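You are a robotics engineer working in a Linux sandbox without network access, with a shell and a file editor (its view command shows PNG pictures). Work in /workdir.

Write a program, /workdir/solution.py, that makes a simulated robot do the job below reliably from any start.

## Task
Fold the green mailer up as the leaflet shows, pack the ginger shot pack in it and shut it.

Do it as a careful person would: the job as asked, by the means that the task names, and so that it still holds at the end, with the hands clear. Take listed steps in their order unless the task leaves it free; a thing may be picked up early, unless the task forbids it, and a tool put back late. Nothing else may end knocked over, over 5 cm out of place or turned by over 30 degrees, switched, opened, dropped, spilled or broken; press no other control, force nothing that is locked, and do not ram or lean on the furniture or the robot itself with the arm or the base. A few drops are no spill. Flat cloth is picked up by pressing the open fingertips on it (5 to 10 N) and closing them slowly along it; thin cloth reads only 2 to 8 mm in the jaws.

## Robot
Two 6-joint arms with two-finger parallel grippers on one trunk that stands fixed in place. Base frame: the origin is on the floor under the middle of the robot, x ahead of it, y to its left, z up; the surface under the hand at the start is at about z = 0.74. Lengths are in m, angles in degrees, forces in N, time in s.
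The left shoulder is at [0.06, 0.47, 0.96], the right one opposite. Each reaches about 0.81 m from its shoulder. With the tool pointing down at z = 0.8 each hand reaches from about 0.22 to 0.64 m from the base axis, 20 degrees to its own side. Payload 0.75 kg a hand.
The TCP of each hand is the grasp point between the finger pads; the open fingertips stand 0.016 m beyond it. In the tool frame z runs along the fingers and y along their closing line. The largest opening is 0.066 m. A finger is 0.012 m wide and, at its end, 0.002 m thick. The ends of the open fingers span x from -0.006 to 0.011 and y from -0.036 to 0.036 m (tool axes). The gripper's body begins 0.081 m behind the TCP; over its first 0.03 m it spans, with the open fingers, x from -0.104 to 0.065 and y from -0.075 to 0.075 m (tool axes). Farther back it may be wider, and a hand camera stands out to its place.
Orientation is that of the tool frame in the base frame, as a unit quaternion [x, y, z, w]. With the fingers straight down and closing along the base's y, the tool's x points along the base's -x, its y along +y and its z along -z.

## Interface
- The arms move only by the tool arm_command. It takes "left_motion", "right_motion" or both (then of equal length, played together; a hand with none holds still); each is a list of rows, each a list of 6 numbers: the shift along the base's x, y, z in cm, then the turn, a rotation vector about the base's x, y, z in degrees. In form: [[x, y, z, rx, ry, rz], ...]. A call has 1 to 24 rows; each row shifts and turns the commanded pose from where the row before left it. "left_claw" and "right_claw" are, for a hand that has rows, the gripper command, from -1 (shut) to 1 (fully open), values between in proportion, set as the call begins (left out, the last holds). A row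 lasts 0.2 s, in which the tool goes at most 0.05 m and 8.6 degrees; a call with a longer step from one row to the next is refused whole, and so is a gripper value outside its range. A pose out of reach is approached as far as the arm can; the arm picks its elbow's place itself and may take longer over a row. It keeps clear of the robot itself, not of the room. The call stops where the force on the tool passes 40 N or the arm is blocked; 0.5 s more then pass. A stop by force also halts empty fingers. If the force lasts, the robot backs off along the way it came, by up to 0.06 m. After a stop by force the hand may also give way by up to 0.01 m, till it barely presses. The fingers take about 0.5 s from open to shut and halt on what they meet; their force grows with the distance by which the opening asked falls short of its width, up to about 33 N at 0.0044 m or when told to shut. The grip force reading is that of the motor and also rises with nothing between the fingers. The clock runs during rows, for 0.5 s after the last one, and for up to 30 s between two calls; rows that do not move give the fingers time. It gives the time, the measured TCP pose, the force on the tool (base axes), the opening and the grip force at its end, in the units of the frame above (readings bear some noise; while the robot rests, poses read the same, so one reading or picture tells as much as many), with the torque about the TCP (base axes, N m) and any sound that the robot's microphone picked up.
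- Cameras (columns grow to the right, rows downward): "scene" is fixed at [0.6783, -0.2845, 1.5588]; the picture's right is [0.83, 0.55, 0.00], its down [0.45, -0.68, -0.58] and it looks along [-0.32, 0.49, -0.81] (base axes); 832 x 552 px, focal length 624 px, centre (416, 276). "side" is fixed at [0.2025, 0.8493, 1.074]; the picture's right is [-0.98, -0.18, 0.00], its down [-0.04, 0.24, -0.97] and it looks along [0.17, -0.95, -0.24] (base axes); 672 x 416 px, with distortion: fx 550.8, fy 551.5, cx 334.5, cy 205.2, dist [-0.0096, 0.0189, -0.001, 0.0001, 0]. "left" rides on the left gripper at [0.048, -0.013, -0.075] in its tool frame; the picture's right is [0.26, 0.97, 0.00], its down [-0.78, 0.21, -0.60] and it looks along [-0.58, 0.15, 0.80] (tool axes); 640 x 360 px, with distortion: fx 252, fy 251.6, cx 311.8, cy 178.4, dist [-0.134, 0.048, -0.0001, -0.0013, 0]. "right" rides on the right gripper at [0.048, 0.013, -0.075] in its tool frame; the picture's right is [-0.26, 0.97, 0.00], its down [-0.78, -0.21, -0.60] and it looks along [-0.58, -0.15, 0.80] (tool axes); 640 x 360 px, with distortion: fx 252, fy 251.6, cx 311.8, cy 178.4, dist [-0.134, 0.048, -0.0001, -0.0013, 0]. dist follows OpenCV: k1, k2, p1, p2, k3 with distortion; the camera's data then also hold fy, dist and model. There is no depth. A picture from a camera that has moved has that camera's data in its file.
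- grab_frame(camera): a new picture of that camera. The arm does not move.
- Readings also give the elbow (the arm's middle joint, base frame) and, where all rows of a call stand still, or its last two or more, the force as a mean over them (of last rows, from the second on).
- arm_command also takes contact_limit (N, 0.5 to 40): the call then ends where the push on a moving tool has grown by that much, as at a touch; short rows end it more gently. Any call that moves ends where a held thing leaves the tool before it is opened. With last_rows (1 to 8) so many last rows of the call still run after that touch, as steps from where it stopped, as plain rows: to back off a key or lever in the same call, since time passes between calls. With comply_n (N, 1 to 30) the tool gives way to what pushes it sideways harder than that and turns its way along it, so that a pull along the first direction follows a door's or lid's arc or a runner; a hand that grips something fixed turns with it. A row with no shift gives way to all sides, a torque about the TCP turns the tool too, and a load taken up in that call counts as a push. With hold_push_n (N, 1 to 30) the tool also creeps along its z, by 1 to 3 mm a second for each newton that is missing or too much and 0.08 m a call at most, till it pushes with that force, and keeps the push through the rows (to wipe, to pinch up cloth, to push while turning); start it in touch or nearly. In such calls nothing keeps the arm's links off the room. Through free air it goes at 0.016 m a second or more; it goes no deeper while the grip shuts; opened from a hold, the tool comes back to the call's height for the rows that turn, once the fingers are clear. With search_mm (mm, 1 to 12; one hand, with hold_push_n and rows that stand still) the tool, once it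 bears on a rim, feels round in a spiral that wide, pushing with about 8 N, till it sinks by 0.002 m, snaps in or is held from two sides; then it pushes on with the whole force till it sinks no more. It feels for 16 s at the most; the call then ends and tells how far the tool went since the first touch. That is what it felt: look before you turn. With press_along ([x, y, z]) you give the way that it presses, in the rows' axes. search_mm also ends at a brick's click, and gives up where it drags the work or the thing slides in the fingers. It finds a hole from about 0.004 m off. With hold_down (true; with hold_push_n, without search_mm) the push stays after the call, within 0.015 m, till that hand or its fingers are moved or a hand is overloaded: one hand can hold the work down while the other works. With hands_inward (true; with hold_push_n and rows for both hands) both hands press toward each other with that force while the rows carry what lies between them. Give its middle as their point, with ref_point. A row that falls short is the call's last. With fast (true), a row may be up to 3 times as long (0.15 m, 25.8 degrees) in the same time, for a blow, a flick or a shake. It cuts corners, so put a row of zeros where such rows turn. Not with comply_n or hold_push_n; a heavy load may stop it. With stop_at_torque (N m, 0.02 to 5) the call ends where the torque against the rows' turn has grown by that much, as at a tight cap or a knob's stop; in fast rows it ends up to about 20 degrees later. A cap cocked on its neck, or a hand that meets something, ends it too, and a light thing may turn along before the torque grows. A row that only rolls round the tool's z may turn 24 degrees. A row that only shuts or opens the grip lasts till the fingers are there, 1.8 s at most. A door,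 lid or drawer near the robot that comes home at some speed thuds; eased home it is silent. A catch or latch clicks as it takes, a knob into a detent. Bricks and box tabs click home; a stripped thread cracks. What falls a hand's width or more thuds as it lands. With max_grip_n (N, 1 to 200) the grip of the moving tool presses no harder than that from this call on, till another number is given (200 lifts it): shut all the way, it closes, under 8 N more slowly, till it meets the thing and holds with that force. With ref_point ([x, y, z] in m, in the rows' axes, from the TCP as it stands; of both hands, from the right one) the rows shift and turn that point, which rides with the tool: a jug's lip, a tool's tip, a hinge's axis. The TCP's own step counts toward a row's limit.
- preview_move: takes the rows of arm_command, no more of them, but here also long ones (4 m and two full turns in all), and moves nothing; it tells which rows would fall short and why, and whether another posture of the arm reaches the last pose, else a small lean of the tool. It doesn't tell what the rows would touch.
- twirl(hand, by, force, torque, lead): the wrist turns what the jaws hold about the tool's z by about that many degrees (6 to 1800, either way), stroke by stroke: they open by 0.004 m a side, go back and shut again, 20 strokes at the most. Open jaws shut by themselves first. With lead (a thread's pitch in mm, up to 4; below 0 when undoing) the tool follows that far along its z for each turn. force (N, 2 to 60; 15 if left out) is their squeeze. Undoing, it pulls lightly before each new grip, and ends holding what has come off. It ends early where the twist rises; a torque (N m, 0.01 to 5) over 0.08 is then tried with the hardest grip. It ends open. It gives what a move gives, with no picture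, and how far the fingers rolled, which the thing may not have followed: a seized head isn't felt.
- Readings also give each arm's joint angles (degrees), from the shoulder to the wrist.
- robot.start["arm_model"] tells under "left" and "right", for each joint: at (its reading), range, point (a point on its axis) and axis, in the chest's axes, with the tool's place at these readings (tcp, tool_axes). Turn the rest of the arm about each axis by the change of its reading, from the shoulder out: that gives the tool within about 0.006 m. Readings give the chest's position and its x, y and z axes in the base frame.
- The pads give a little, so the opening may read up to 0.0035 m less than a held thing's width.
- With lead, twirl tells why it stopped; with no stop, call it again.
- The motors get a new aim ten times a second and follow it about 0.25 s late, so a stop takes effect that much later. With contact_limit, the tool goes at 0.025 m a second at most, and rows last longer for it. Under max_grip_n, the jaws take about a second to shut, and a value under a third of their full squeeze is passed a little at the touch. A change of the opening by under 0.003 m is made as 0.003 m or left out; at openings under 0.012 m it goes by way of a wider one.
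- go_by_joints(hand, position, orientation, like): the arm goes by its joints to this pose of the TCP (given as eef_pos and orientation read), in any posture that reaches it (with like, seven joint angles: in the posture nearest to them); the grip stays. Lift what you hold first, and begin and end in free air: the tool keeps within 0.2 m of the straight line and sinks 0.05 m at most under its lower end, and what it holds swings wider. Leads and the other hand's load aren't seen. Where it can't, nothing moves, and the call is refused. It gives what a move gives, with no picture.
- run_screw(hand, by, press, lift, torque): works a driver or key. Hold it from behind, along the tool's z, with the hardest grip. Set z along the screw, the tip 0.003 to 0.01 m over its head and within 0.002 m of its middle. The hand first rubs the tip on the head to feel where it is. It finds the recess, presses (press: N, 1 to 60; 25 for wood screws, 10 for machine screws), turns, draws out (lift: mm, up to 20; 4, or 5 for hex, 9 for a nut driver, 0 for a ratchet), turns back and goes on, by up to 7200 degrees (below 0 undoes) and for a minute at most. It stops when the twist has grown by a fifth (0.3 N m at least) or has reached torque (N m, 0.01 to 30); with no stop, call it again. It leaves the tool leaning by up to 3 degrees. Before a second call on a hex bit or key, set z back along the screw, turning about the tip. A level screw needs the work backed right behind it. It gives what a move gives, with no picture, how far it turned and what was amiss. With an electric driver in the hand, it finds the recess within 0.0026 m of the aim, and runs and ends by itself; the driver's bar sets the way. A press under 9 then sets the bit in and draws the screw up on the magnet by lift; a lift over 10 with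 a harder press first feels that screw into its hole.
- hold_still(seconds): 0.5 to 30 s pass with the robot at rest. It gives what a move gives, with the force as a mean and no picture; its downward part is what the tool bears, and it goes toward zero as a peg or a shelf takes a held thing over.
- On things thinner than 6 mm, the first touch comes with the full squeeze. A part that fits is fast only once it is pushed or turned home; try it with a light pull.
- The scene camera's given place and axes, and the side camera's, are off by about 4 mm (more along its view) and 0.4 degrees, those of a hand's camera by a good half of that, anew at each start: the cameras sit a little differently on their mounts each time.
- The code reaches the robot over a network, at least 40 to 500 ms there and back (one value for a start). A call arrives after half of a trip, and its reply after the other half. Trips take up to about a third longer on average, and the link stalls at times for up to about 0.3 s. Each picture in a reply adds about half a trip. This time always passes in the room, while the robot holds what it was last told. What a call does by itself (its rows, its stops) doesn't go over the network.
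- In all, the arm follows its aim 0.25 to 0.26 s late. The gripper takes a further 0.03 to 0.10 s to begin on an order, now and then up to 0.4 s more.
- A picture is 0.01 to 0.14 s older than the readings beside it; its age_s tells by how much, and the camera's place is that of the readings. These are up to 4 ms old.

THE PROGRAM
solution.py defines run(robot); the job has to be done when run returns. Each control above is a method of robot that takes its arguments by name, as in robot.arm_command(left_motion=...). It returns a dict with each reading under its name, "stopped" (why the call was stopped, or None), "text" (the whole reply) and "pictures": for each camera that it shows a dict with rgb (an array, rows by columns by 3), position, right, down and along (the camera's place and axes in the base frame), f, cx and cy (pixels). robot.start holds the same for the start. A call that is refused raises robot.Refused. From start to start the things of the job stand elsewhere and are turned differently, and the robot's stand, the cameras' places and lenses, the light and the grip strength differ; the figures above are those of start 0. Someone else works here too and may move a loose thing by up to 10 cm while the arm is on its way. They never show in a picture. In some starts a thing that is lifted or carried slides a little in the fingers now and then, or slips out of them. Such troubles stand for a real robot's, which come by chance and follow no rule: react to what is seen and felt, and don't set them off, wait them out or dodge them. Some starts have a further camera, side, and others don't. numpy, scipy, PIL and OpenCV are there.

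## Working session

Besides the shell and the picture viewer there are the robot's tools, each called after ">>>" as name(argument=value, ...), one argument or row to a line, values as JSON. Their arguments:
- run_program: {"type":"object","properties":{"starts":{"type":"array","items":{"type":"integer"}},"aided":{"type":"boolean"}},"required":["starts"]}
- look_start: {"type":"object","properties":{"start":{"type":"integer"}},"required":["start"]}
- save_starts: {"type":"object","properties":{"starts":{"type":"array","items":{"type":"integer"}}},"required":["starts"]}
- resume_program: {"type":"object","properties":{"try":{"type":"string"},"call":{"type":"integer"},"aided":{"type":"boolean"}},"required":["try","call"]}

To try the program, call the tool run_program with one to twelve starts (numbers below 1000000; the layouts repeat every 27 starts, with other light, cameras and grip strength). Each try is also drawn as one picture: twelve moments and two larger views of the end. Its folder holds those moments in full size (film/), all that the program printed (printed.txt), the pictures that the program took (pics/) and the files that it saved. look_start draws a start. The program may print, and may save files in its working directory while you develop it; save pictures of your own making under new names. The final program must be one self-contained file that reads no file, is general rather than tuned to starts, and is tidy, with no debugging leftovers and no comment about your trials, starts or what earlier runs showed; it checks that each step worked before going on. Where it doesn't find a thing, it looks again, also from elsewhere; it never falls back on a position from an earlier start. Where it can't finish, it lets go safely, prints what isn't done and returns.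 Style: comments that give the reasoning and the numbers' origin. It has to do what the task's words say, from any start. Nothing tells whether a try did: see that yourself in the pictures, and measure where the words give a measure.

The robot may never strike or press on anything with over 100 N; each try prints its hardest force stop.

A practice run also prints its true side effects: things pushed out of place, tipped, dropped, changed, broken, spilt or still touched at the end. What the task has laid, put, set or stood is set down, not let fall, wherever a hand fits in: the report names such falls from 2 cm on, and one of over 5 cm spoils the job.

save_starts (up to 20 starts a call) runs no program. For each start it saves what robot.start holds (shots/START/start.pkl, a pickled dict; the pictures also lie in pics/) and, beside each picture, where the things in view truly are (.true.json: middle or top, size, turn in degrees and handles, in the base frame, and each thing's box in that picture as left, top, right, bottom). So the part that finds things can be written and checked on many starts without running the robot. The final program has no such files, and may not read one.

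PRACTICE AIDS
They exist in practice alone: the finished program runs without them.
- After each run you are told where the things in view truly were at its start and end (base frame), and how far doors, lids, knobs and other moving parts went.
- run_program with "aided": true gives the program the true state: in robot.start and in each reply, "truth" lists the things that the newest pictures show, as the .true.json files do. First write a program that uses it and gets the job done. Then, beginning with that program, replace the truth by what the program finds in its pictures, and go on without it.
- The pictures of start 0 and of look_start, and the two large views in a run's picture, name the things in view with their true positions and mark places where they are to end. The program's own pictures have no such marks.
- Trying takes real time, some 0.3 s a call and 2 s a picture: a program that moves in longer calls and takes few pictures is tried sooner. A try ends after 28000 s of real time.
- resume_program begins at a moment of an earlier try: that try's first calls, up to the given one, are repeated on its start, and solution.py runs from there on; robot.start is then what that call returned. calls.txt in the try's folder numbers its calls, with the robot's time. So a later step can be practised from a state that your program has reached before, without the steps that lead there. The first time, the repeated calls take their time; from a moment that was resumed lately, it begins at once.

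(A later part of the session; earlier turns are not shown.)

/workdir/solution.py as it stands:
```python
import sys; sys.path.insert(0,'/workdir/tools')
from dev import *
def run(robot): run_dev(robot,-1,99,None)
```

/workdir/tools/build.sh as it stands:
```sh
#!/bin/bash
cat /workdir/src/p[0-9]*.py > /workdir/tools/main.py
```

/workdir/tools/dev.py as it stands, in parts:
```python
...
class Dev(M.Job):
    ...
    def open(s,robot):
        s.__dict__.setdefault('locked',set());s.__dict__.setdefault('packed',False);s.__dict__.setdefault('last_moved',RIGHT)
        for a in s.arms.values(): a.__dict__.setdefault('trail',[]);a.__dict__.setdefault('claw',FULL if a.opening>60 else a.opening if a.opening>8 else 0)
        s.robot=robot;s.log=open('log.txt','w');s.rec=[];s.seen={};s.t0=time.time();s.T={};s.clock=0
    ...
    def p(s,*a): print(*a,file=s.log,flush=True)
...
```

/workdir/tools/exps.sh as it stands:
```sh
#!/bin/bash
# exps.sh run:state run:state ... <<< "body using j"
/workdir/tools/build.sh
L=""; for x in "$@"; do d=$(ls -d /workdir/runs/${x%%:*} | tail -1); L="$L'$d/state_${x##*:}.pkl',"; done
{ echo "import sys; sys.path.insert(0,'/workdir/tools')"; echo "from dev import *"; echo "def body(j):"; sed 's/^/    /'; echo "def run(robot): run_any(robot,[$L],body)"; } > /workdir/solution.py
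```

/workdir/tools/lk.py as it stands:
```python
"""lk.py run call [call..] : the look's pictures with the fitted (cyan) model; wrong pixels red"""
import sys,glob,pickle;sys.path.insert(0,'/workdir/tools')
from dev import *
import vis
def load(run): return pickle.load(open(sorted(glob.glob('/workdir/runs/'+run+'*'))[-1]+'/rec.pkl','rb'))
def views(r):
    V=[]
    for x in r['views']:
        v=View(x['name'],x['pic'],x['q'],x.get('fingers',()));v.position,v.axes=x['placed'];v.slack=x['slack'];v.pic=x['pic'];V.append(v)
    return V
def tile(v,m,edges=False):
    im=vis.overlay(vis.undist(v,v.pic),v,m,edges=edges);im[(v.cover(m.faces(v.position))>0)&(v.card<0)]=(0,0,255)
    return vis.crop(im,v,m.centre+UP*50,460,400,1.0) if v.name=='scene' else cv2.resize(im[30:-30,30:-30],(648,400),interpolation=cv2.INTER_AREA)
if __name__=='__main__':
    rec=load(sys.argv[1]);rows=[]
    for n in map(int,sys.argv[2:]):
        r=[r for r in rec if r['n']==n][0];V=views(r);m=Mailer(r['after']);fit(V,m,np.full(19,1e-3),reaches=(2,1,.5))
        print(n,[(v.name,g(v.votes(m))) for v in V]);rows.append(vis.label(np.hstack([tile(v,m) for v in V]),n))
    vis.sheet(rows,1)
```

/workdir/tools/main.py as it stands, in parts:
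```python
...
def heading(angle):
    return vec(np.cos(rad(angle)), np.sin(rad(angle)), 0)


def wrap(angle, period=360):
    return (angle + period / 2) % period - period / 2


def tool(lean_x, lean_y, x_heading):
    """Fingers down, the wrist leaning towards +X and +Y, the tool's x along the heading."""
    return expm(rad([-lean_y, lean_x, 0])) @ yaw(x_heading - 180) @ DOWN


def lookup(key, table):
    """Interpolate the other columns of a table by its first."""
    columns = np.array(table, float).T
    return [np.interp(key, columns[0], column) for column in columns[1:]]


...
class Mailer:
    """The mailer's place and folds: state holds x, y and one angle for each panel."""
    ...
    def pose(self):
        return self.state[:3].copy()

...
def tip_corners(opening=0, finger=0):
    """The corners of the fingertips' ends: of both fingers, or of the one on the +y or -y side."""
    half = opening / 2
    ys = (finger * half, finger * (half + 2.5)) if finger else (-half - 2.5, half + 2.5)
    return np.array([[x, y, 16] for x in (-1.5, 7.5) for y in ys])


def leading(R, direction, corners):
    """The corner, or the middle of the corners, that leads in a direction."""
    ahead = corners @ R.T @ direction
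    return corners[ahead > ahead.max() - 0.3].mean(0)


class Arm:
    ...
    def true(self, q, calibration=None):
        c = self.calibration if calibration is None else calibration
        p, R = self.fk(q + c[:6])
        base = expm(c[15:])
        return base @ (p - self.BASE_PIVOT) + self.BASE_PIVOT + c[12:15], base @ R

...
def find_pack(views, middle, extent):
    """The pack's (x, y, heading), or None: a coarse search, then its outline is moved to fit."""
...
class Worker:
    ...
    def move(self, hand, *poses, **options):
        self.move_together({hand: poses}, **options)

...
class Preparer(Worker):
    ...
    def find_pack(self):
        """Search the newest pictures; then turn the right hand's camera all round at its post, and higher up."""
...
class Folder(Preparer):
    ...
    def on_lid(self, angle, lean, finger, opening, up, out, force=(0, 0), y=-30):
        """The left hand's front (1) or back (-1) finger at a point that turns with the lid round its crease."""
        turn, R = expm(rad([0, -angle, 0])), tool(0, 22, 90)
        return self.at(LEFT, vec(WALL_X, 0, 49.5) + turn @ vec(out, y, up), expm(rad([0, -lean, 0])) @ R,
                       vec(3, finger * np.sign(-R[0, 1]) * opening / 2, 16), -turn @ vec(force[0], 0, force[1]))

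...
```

View /workdir/view/a.png

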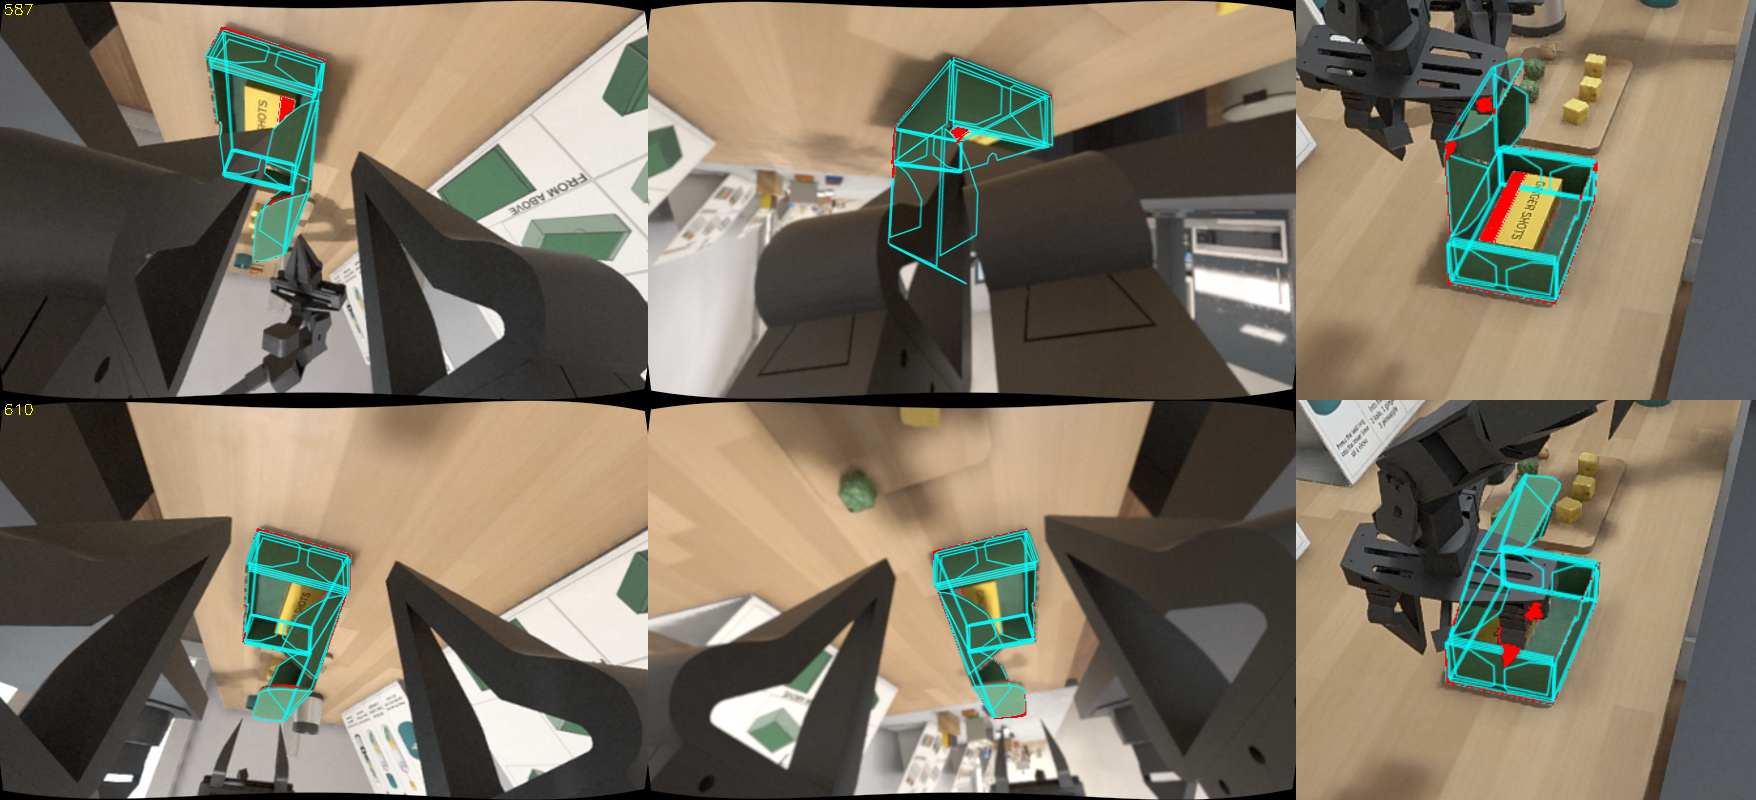

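```bash
cd /workdir; cat > /tmp/pk.py <<'EOF'
import sys,glob;sys.path.insert(0,'/workdir/tools')
from lk import *
for d in sorted(glob.glob('/workdir/runs/067*')+glob.glob('/workdir/runs/071*')):
    run=d.split('/')[-1]
    rec=pickle.load(open(d+'/rec.pkl','rb'))
    rs=[r for r in rec if r['stage']=='putting the pack in' and r['pack'] and norm(np.array(r['pack']['centre'][:2])*1000-r['true'][:2])<50]
    for r in rs:
        V=views(r);m=Mailer(r['after']);fit(V,m,np.full(19,1e-3),reaches=(2,1,.5));t=Mailer(r['true']);c=np.array(r['pack']['centre'])*1000
        out=[f"{run} {r['n']} {r['tag'][:8]} true {f1(((c-t.centre)@t.axes)[:2])} {wrap(r['pack']['yaw']-t['base']-90,180):.0f} merr {f1(((t.pose+r['off']-m.pose)*[1,1,0]@m.axes)[:2])}"]
        for name,vs in (('L',V[:1]),('R',V[1:2]),('LR',V[:2]),('all',V)):
            s=find_pack(vs,m.pose[:2],(48,64))
            out.append(f"{name} {f1((vec(*(s-m.pose)[:2],0)@m.axes)[:2])}" if s is not None else f'{name} -')
        print(*out)
EOF
python3 /tmp/pk.py; tools/exps.sh 071_start25:c587 <<'EOF'
def cage(angle, up=92, force=(0.5, 5), y=-30):
    lean, = lookup(angle, [(0, 0), (40, 13), (55, 20), (74, 35)])
    return j.on_lid(angle, lean, 1, 34, up, -26, force, y)
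s=j.mailer["lid"] + j.mailer["back"] - 90
R = tool(24, 44, 45)
j.move(RIGHT, j.at(RIGHT, (70, 75, 30), R))
j.move(RIGHT, j.at(RIGHT, (56, 55, 22), R, leading(R, heading(180), tip_corners())), step=8, touching=True)
j.move(LEFT, cage(s, 140, (0, 0)), step=25)
j.move(LEFT, cage(s, 120, (0, 0)), cage(s, 105, (0, 4)), cage(s, 92, (0, 5)), step=5)
j.snap=('left','scene','right')
for a in np.linspace(s,74,8)[1:]:
    j.move(LEFT,cage(a),step=6)
    j.p({k:round(j.true[k],1) for k in ('lid','tuck','left wing','right wing','back')},j.T['green mailer'].get('tilt'),j.last['left_contact_force'])
EOF
```

```text
067_start13 647 put_pack true 3.6,-2.2 -0 merr -0.1,1.3 L 6.1,-36.1 R 5.8,-0.5 LR 6.0,-0.5 all 5.3,-0.5
067_start13 653 stand_by true 3.5,-2.3 0 merr 0.2,0.4 L 4.6,-38.5 R 5.9,35.7 LR 5.1,-3.0 all 5.2,-8.5
067_start19 510 put_pack true 3.0,4.1 -0 merr 0.0,-0.1 L 0.2,-39.8 R 4.0,5.8 LR 4.1,5.7 all 4.0,5.5
067_start19 520 put_pack true -0.2,-3.2 0 merr -0.1,-0.5 L -2.0,-40.7 R 0.6,-1.5 LR 0.7,-1.8 all 0.7,-1.5
067_start19 526 stand_by true -0.0,-3.1 0 merr -0.3,-1.5 L -1.9,-43.5 R -2.7,34.0 LR -1.6,1.4 all -1.5,-2.6
067_start3 534 put_pack true 4.4,0.8 -1 merr -0.8,-0.6 L 3.2,-40.0 R 4.9,1.7 LR 4.5,1.0 all 4.1,1.0
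067_start3 540 stand_by true 4.4,0.6 -1 merr -0.2,-1.6 L 2.6,-42.5 R 1.8,33.5 LR 3.4,-0.0 all 3.5,-7.5
067_start5 507 put_pack true 5.1,-3.6 -1 merr 0.8,1.4 L 6.6,-33.1 R 7.4,-0.8 LR 7.2,-0.7 all 7.4,-0.7
067_start5 513 stand_by true 5.1,-3.7 -1 merr 0.4,0.5 L 7.0,-38.6 R 7.4,36.7 LR 7.0,2.7 all 6.4,-5.5
071_start1 527 put_pack true 3.4,-1.4 -1 merr -2.1,-0.7 L -0.1,-39.7 R 2.9,-0.2 LR 2.8,-0.2 all 2.3,0.5
071_start1 533 stand_by true 3.4,-1.3 -1 merr -0.8,-1.1 L 1.2,-42.0 R 1.3,38.6 LR 1.8,0.9 all 1.8,9.2
071_start10 558 put_pack true 2.6,-1.1 -0 merr -1.0,-0.6 L 0.8,-39.2 R 3.6,1.1 LR 3.5,0.7 all 3.5,0.4
071_start10 564 stand_by true 2.6,-1.0 0 merr -0.3,-1.8 L 1.2,-37.8 R 0.3,39.5 LR 1.7,-0.1 all 1.8,-13.1
071_start22 650 put_pack true 4.6,1.5 1 merr -0.0,0.7 L 7.4,-36.6 R 6.4,4.2 LR 6.3,3.8 all 6.3,3.8
071_start22 656 stand_by true 4.6,1.5 1 merr -0.2,0.3 L 6.0,-35.5 R 6.6,40.2 LR 5.8,-0.4 all 5.8,-0.5
071_start25 512 put_pack true 5.4,-0.2 0 merr -0.9,-0.9 L 3.0,-37.6 R 5.1,2.0 LR 5.2,1.5 all 4.9,1.4
071_start25 518 stand_by true 5.4,-0.4 0 merr -0.8,-1.7 L 2.8,-39.5 R 1.6,35.3 LR 2.9,-2.2 all 3.6,-14.2
071_start4 634 put_pack true 4.6,-3.0 -0 merr -0.4,0.1 L 1.9,-37.6 R 5.0,-0.5 LR 4.2,-1.9 all 4.6,-1.6
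071_start4 640 stand_by true 4.5,-2.9 0 merr -0.3,-0.5 L 2.9,-41.3 R 3.6,38.4 LR 3.6,1.9 all 4.2,-0.8
071_start6 603 put_pack true 5.4,4.2 0 merr 0.2,1.3 L 7.8,-35.1 R 6.9,6.3 LR 6.9,6.2 all 6.7,5.5
071_start6 613 put_pack true -1.0,-5.2 0 merr -0.1,1.2 L 1.4,-36.5 R 0.4,-2.2 LR 0.4,-2.2 all 0.4,-2.7
071_start6 619 stand_by true -1.2,-5.3 0 merr 0.3,-0.8 L 1.6,-39.7 R 1.0,35.4 LR -0.2,-1.8 all 0.9,-16.6
071_start8 539 put_pack true 4.2,-2.9 -0 merr -0.5,-0.2 L 1.3,-41.0 R 4.5,-0.5 LR 4.5,-1.5 all 4.5,-1.5
071_start8 545 stand_by true 4.2,-3.1 -1 merr -0.4,-0.6 L 0.5,-42.9 R 3.3,35.3 LR 2.8,0.4 all 3.2,2.4
071_start9 537 put_pack true 2.3,2.8 -1 merr -1.1,0.7 L -0.2,-34.4 R 3.3,4.8 LR 3.0,4.9 all 2.7,4.9
071_start9 547 put_pack true -0.9,-5.2 -0 merr -1.4,0.5 L -3.9,-36.9 R -0.0,-2.8 LR -0.8,-3.2 all -0.7,-3.5
071_start9 553 stand_by true -1.0,-5.4 -0 merr -0.2,-1.3 L -2.1,-40.4 R -2.7,33.6 LR -1.8,-2.3 all -1.2,-3.7
```

>>> resume_program(
  try="071_start25",
  call=587,
  aided=true,
)

```text
start 25: the program ran to its end; ended at 1195 s after 32 calls; force stops 0; side effects: gift lid is still touched; gift flap is still touched; gift back is still touched; picture: runs/072_start25/film.png
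truly, at the start (base frame, m): green mailer middle [0.284, 0.126, 0.741], turned -80.0 degrees; ginger shot pack middle [0.513, -0.018, 0.758], turned 21.0 degrees; green mailer inside top [0.288, 0.127, 0.743], turned -80.0 degrees; green mailer left back ear middle [0.339, 0.246, 0.741], turned to 0.0 degrees (shut 90.0, open 0.0); green mailer left lid wing middle [0.418, 0.246, 0.741], turned to 0.0 degrees (shut 90.0, open 0.0); green mailer left wall top middle [0.259, 0.264, 0.741], turned to 0.0 degrees (shut 90.0, open 0.0); green mailer left outer wall middle [0.264, 0.237, 0.741], turned to -0.0 degrees (shut 90.0, open 0.0); green mailer left inner wall middle [0.254, 0.29, 0.741], turned to 0.0 degrees (shut 90.0, open 0.0); green mailer right inner wall middle [0.314, -0.038, 0.741], turned to 0.0 degrees (shut 90.0, open 0.0); green mailer right wall top middle [0.309, -0.011, 0.741], turned to 0.0 degrees (shut 90.0, open 0.0); green mailer back wall middle [0.36, 0.14, 0.741], turned to -0.0 degrees (shut 90.0, open 0.0); green mailer right outer wall middle [0.304, 0.016, 0.741], turned to 0.0 degrees (shut 90.0, open 0.0); green mailer right back ear middle [0.378, 0.034, 0.741], turned to 0.0 degrees (shut 90.0, open 0.0); green mailer lid middle [0.433, 0.154, 0.741], turned to -0.0 degrees (shut 90.0, open 0.0); green mailer left front ear middle [0.191, 0.219, 0.741], turned to -0.0 degrees (shut 90.0, open 0.0); green mailer right front ear middle [0.23, 0.007, 0.741], turned to -0.0 degrees (shut 90.0, open 0.0)
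truly, at the end (base frame, m): green mailer middle [0.362, 0.003, 0.741], turned -92.0 degrees; ginger shot pack middle [0.366, 0.003, 0.761], turned 88.0 degrees; green mailer inside top [0.366, 0.003, 0.743], turned -92.0 degrees; green mailer tuck flap middle [0.321, 0.004, 0.803], turned to 118.6 degrees (shut 90.0, open 0.0); green mailer right back ear middle [0.389, -0.083, 0.764], turned to 89.5 degrees (shut 90.0, open 0.0); green mailer lid middle [0.365, 0.003, 0.807], turned to 68.9 degrees (shut 90.0, open 0.0); green mailer front wall middle [0.309, 0.004, 0.765], turned to 89.5 degrees (shut 90.0, open 0.0); green mailer right lid wing middle [0.357, -0.07, 0.791], turned to 103.3 degrees (shut 90.0, open 0.0); green mailer back wall middle [0.414, 0.001, 0.766], turned to 91.4 degrees (shut 90.0, open 0.0); green mailer right inner wall middle [0.36, -0.079, 0.765], turned to 84.8 degrees (shut 90.0, open 0.0); green mailer right outer wall middle [0.36, -0.086, 0.766], turned to 89.4 degrees (shut 90.0, open 0.0); green mailer right wall top middle [0.36, -0.082, 0.789], turned to 94.4 degrees (shut 90.0, open 0.0); green mailer right front ear middle [0.33, -0.082, 0.764], turned to 89.4 degrees (shut 90.0, open 0.0); green mailer left lid wing middle [0.361, 0.076, 0.791], turned to 102.1 degrees (shut 90.0, open 0.0); green mailer left wall top middle [0.364, 0.088, 0.789], turned to 94.4 degrees (shut 90.0, open 0.0); kale wad middle [0.431, -0.185, 0.764], turned -87.0 degrees
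truly, parts that move: green mailer left back ear turns from 90 (shut) to 0 (open) degrees: 0 at the start, -24.4 to 148.3 on the way, 89.4 at the end; green mailer left lid wing turns from 90 (shut) to 0 (open) degrees: 0 at the start, 0 to 172 on the way, 102.1 at the end; green mailer left wall top turns from 90 (shut) to 0 (open) degrees: 0 at the start, 0 to 99.8 on the way, 94.4 at the end; green mailer left outer wall turns from 90 (shut) to 0 (open) degrees: -0 at the start, -0.7 to 90.6 on the way, 89.4 at the end; green mailer left inner wall turns from 90 (shut) to 0 (open) degrees: 0 at the start, 0 to 99.8 on the way, 84.7 at the end; green mailer right inner wall turns from 90 (shut) to 0 (open) degrees: 0 at the start, 0 to 100.1 on the way, 84.8 at the end; green mailer right wall top turns from 90 (shut) to 0 (open) degrees: 0 at the start, -0.2 to 99.7 on the way, 94.4 at the end; green mailer back wall turns from 90 (shut) to 0 (open) degrees: -0 at the start, -0 to 146.6 on the way, 91.4 at the end
```

```bash
cd /workdir; d=$(ls -d runs/* | tail -1); cat $d/log.txt | cut -c1-170 | head -30; ls $d | grep snap | tr '\n' ' '
```

```text
  588  r(71,74,30) e(1,-1,-0) w0/25 | 1,-2,0 front=90 back=89 tuck=63 Lbe=89 Lfe=89 Louter=89 Ltop=94 Linner=85 Lwing=102 Rbe=89 Rfe=89 Router=89 Rtop=94 Rinner=85 Rwing=
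. 589  r(62,56,19) e(1,1,-0) w0/25 | 0,-2,-0
. 590  l(46,-27,191) e(-0,3,1) w34/0 | 0,-2,-0
  591  l(44,-32,144) e(-1,-2,2) w34/0 | 0,-2,-0 tuck=109
  592  l(28,-32,138) e(-0,-2,1) w34/0 | 0,-2,0 lid=8 tuck=113
{'lid': np.float64(8.5), 'tuck': np.float64(113.2), 'left wing': np.float64(102.1), 'right wing': np.float64(103.5), 'back': np.float64(90.5)} 0 [4.9, -5.7, 3.0]
  593  l(15,-31,130) e(2,-1,1) w34/0 | -0,-2,0 back=92 lid=13
{'lid': np.float64(13.3), 'tuck': np.float64(114.9), 'left wing': np.float64(102.1), 'right wing': np.float64(103.4), 'back': np.float64(91.5)} 0 [3.2, -5.4, 2.2]
  594  l(5,-31,122) e(5,-1,4) w35/1 | 0,-2,0 lid=21
{'lid': np.float64(21.2), 'tuck': np.float64(115.1), 'left wing': np.float64(102.1), 'right wing': np.float64(103.4), 'back': np.float64(91.6)} 0 [2.2, -3.7, 4.0]
  595  l(-4,-32,112) e(7,-2,7) w34/2 | 0,-2,0 lid=30 tuck=117
{'lid': np.float64(29.9), 'tuck': np.float64(117.4), 'left wing': np.float64(102.1), 'right wing': np.float64(103.4), 'back': np.float64(91.6)} 0 [1.7, -2.2, 3.8]
  596  l(-14,-32,98) e(6,-2,8) w35/3 | 0,-2,0 lid=42
{'lid': np.float64(41.7), 'tuck': np.float64(118.6), 'left wing': np.float64(102.1), 'right wing': np.float64(103.4), 'back': np.float64(91.6)} 0 [0.5, -2.7, 5.0]
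  597  l(-21,-33,82) e(5,-3,7) w35/4 | 1,-2,-0 lid=55
{'lid': np.float64(54.7), 'tuck': np.float64(118.6), 'left wing': np.float64(102.1), 'right wing': np.float64(103.4), 'back': np.float64(91.6)} 0 [-3.0, 0.2, 6.7]
  598  l(-23,-33,65) e(6,-3,5) w35/3 | 5,-2,-2 lid=69 pack(4,1,21,0,t0)
{'lid': np.float64(68.7), 'tuck': np.float64(118.6), 'left wing': np.float64(102.1), 'right wing': np.float64(103.3), 'back': np.float64(91.4)} 0 [-3.9, 0.6, 5.5]
== end call 598 clock 1194 real 49
snap_592_left.png snap_592_right.png snap_592_scene.png snap_593_left.png snap_593_right.png snap_593_scene.png snap_594_left.png snap_594_right.png snap_594_scene.png snap_595_left.png snap_595_right.png snap_595_scene.png snap_596_left.png snap_596_right.png snap_596_scene.png snap_597_left.png snap_597_right.png snap_597_scene.png snap_598_left.png snap_598_right.png snap_598_scene.png 
```

```bash
cd /workdir; ls; wc -l src/*; grep -n "def \|^class " src/*.py | head -200
```

```text
calib.pkl
pics
runs
shots
solution.py
src
start0
tools
view
  199 src/p1_geometry.py
  203 src/p2_arm.py
  310 src/p3_vision.py
  193 src/p4_worker.py
  287 src/p5_setup.py
  604 src/p6_folds.py
  117 src/p7_job.py
 1913 total
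src/p1_geometry.py:33:class Trouble(Exception):
src/p1_geometry.py:37:class OutOfReach(Trouble):
src/p1_geometry.py:43:def vec(*values):
src/p1_geometry.py:47:def expm(rotation_vector):
src/p1_geometry.py:51:def logm(R):
src/p1_geometry.py:59:def from_quaternion(q):
src/p1_geometry.py:64:def nearest_rotation(M):
src/p1_geometry.py:69:def yaw(angle):
src/p1_geometry.py:73:def heading(angle):
src/p1_geometry.py:77:def wrap(angle, period=360):
src/p1_geometry.py:81:def tool(lean_x, lean_y, x_heading):
src/p1_geometry.py:86:def lookup(key, table):
src/p1_geometry.py:100:def blank_panels():
src/p1_geometry.py:102:    def symmetric(half):
src/p1_geometry.py:129:def rim(outline, spacing):
src/p1_geometry.py:140:def ancestors(name):
src/p1_geometry.py:153:class Mailer:
src/p1_geometry.py:156:    def __init__(self, state=None):
src/p1_geometry.py:159:    def __getitem__(self, name):
src/p1_geometry.py:162:    def __setitem__(self, name, angle):
src/p1_geometry.py:166:    def pose(self):
src/p1_geometry.py:170:    def centre(self):
src/p1_geometry.py:174:    def axes(self):
src/p1_geometry.py:177:    def at(self, pose):
src/p1_geometry.py:180:    def frames(self):
src/p1_geometry.py:189:    def faces(self, eye):
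src/p1_geometry.py:194:    def points(self):
src/p2_arm.py:13:def tip_corners(opening=0, finger=0):
src/p2_arm.py:20:def leading(R, direction, corners):
src/p2_arm.py:26:class Arm:
src/p2_arm.py:42:    def __init__(self, start, hand):
src/p2_arm.py:64:    def chain(self, q):
src/p2_arm.py:74:    def fk(self, q):
src/p2_arm.py:77:    def jacobian(self, q):
src/p2_arm.py:81:    def true(self, q, calibration=None):
src/p2_arm.py:87:    def camera(self, q, position, axes, calibration=None):
src/p2_arm.py:93:    def fingers(self):
src/p2_arm.py:100:    def solve(self, p, R, seed):
src/p2_arm.py:117:    def check(self, q):
src/p2_arm.py:124:    def stretch(self, q):
src/p2_arm.py:128:    def posture(self, p, R):
src/p2_arm.py:141:    def read(self, reply):
src/p2_arm.py:152:    def gravity(self, q):
src/p2_arm.py:160:    def band(self, q, push=0):
src/p2_arm.py:164:    def restart(self):
src/p2_arm.py:174:    def give(self, q, force):
src/p2_arm.py:178:    def astray(self):
src/p2_arm.py:183:    def row(self, q, force):
src/p2_arm.py:192:    def learn(self, travel):
src/p3_vision.py:3:class View:
src/p3_vision.py:8:    def __init__(self, name, picture, q=None, fingers=()):
src/p3_vision.py:28:    def sort_colours(self, rgb):
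src/p3_vision.py:49:    def find_edges(self, chroma, excess):
src/p3_vision.py:66:    def project(self, points):
src/p3_vision.py:70:    def sample(self, image, points):
src/p3_vision.py:76:    def cover(self, faces):
src/p3_vision.py:85:    def hull(self, points):
src/p3_vision.py:93:    def votes(self, mailer):
src/p3_vision.py:98:    def match(self, mailer, reach):
src/p3_vision.py:135:def fit(views, guess, spread, start=None, reaches=(6, 4, 2.5, 1.5, 1, 0.7, 0.5, 0.5)):
src/p3_vision.py:161:def search(score, middle, extent, step, rounds=4):
src/p3_vision.py:173:def find_mailer(views, mailer, extent):
src/p3_vision.py:177:    def score(shifts, turn):
src/p3_vision.py:184:def doubt(views, mailer):
src/p3_vision.py:196:def sweep_creases(views, mailer, spread):
src/p3_vision.py:210:def pack_points(spacing):
src/p3_vision.py:216:def pack_cover(view, pose):
src/p3_vision.py:220:def find_pack(views, middle, extent):
src/p3_vision.py:224:    def score(shifts, turn):
src/p3_vision.py:229:    def overlap(pose):
src/p3_vision.py:250:class Calibration:
src/p3_vision.py:260:    def __init__(self, arms):
src/p3_vision.py:264:    def values(self):
src/p3_vision.py:267:    def adopt(self, x):
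src/p3_vision.py:271:    def camera(self, view, x=None):
src/p3_vision.py:277:    def add(self, view):
src/p3_vision.py:289:    def misfits(self, x):
src/p3_vision.py:298:    def solve(self):
src/p4_worker.py:8:class Worker:
src/p4_worker.py:13:    def __init__(self, robot):
src/p4_worker.py:21:    def call(self, name, **arguments):
src/p4_worker.py:29:    def wait(self, seconds):
src/p4_worker.py:32:    def at(self, hand, point, R, ref=TIP, force=NO_FORCE, frame=None):
src/p4_worker.py:39:    def where(self, hand, ref=TIP):
src/p4_worker.py:45:    def now(self, hand, shift=NO_FORCE, force=NO_FORCE):
src/p4_worker.py:51:    def reaches(self, hand, poses, spare=22):
src/p4_worker.py:60:    def clears(self, poses, mailer):
src/p4_worker.py:65:    def move(self, hand, *poses, **options):
src/p4_worker.py:68:    def move_together(self, paths, step=15, turn=5, **options):
src/p4_worker.py:83:    def swing(self, poses, **options):
src/p4_worker.py:91:    def play(self, paths, opening=None, still=1, touching=False, carrying=False, **options):
src/p4_worker.py:136:    def grip(self, hand, opening, still=3, **options):
src/p4_worker.py:140:    def lean(self, hand, force):
src/p4_worker.py:143:    def post(self, hand, R=None):
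src/p4_worker.py:149:    def enter(self, hand, *poses, opening=None):
src/p4_worker.py:154:    def leave(self, *hands):
src/p4_worker.py:158:    def picture(self, name):
src/p4_worker.py:166:    def expect(self, name, angle, spread):
src/p4_worker.py:169:    def look(self, shift=4):
src/p5_setup.py:14:def between(a, b, step=(10, 10, 3)):
src/p5_setup.py:19:class Preparer(Worker):
src/p5_setup.py:22:    def __init__(self, robot):
src/p5_setup.py:29:    def find_blank(self):
src/p5_setup.py:43:    def survey_pose(self, hand, R):
src/p5_setup.py:51:    def calibrate(self, leans):
src/p5_setup.py:75:    def find_pack(self):
src/p5_setup.py:89:    def pack_pose(self, pack, R, height):
src/p5_setup.py:94:    def from_shoulder(self, pack):
src/p5_setup.py:100:    def pack_grasp(self, pack, mailer):
src/p5_setup.py:114:    def pull_pack(self):
src/p5_setup.py:119:        def at(R, nearer, z, push=0):
src/p5_setup.py:132:    def take_pack(self):
src/p5_setup.py:161:    def work_area(self):
src/p5_setup.py:163:        def slide(mailer, goal):
src/p5_setup.py:166:        def zone(place, x0, x1, width):
src/p5_setup.py:186:    def clutter(self):
src/p5_setup.py:198:    def parking_place(self):
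src/p5_setup.py:205:        def room(tree, places):
src/p5_setup.py:220:    def park_pack(self, place):
src/p5_setup.py:232:    def release_pack(self, opening):
src/p5_setup.py:236:    def drag_blank(self, goal, push=18):
src/p5_setup.py:241:        def press(hand, spot, lean, pose, z, force=0):
src/p5_setup.py:245:        def choose(hand, goal):
src/p5_setup.py:262:        def both(pose, z, force=0):
src/p5_setup.py:280:    def get_ready(self):
src/p6_folds.py:8:class Edge:
src/p6_folds.py:11:    def __init__(self, work, hand, crease, outward, point, inward, force):
src/p6_folds.py:17:    def turned(self, angle, point):
src/p6_folds.py:21:    def finger(self, R, opening):
src/p6_folds.py:25:    def catch(self, R, push):
src/p6_folds.py:32:        def at(before, height, force=NO_FORCE):
src/p6_folds.py:42:    def lift(self, R, top, push, last_push):
src/p6_folds.py:46:        def at(angle, share=1, gap=0):
src/p6_folds.py:55:    def use(self, opening, table):
src/p6_folds.py:59:    def under(self, angle, share=0, gap=0):
src/p6_folds.py:75:    def get_under(self, angle):
src/p6_folds.py:81:    def sweep(self, angles, share=0, gap=0, step=10):
src/p6_folds.py:86:class Folder(Preparer):
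src/p6_folds.py:89:    def hover(self, hand, pose, opening):
src/p6_folds.py:97:    def hold_down(self, hand, x, y, R, force, opening=0):
src/p6_folds.py:101:        def at(z, push=0):
src/p6_folds.py:109:    def lift_off(self, hand, shift=(0, 10, 80)):
src/p6_folds.py:112:    def raise_edge(self, name, edge, R, top, push, last_push, least):
src/p6_folds.py:127:    def let_spring_back(self, wall):
src/p6_folds.py:139:    def fold_front(self):
src/p6_folds.py:160:    def start_back(self):
src/p6_folds.py:180:    def fold_back(self):
src/p6_folds.py:200:    def pinch_front(self, hand, y, R, z=16, opening=40):
src/p6_folds.py:202:        def at(z, x=-WALL_X, frame=None):
src/p6_folds.py:213:    def release_front(self, hand, opening=40):
src/p6_folds.py:218:    def carry(self, goal):
src/p6_folds.py:232:    def push_ear(self, hand, wall, table, first, last, hold):
src/p6_folds.py:238:        def at(angle, gap=0, push=0):
src/p6_folds.py:259:    def fold_ears(self, hand):
src/p6_folds.py:274:    def square_back(self, hand):
src/p6_folds.py:284:    def curl_side(self, hand):
src/p6_folds.py:294:        def at(angle, push, up=edge.force, gap=0):
src/p6_folds.py:306:    def outer_pad(self, hand, opening, y, z, lean, force=(0, 0)):
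src/p6_folds.py:311:    def raise_side(self, hand):
src/p6_folds.py:313:        def at(y, z, lean_y, force=(0, 0), lean_x=0):
src/p6_folds.py:316:        def on(angle, push=3):
src/p6_folds.py:332:    def straddle(self, hand, opening, y, z, lean_y=0, force=(0, 0)):
src/p6_folds.py:336:    def roll_side(self, hand):
src/p6_folds.py:342:        def back_of_finger(y, z, lean_y=27, x_heading=0, force=(0, 0)):
src/p6_folds.py:362:    def latch_side(self, hand):
src/p6_folds.py:382:    def press_side(self, hand, x):
src/p6_folds.py:384:        def at(z, push=0):
src/p6_folds.py:394:    def fold_side(self, hand):
src/p6_folds.py:395:        def bent(*names):
src/p6_folds.py:398:        def again():
src/p6_folds.py:440:    def pack_in_box(self):
src/p6_folds.py:443:    def put_pack_in(self):
src/p6_folds.py:445:        def at(x, y, z, turn=0, push=0):
src/p6_folds.py:450:        def set_down(y):
src/p6_folds.py:488:    def hold_tuck(self, hand):
src/p6_folds.py:492:        def at(y, z, push=0):
src/p6_folds.py:504:    def release_tuck(self, hand):
src/p6_folds.py:510:    def squeeze_wing(self, hand):
src/p6_folds.py:514:        def at(opening, x, y, force=(0, 0)):
src/p6_folds.py:526:    def release_wing(self, hand, opening):
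src/p6_folds.py:531:    def fold_left_wing(self):
src/p6_folds.py:538:    def on_lid(self, angle, lean, finger, opening, up, out, force=(0, 0), y=-30):
src/p6_folds.py:544:    def fold_right_wing(self):
src/p6_folds.py:550:        def on_tuck(x, z, lean_x, force=(0, 0), y=-30):
src/p6_folds.py:566:    def shut_lid(self):
src/p6_folds.py:568:        def cage(angle, up=92, force=(0.5, 5), y=-30):
src/p6_folds.py:572:        def slope():
src/p6_folds.py:589:    def press_lid(self, seconds):
src/p6_folds.py:598:    def press_lid_again(self):
src/p7_job.py:7:class Job(Folder):
src/p7_job.py:10:    def back_off(self):
src/p7_job.py:31:    def stand_by(self):
src/p7_job.py:41:    def bring(self, place):
src/p7_job.py:60:    def attempt(self, stage, tries=4):
src/p7_job.py:77:    def stages(self):
src/p7_job.py:78:        def fold(what, place, step, least, *folds):
src/p7_job.py:81:        def ears(hand):
src/p7_job.py:85:        def side(hand, place):
src/p7_job.py:107:def run(robot):
```

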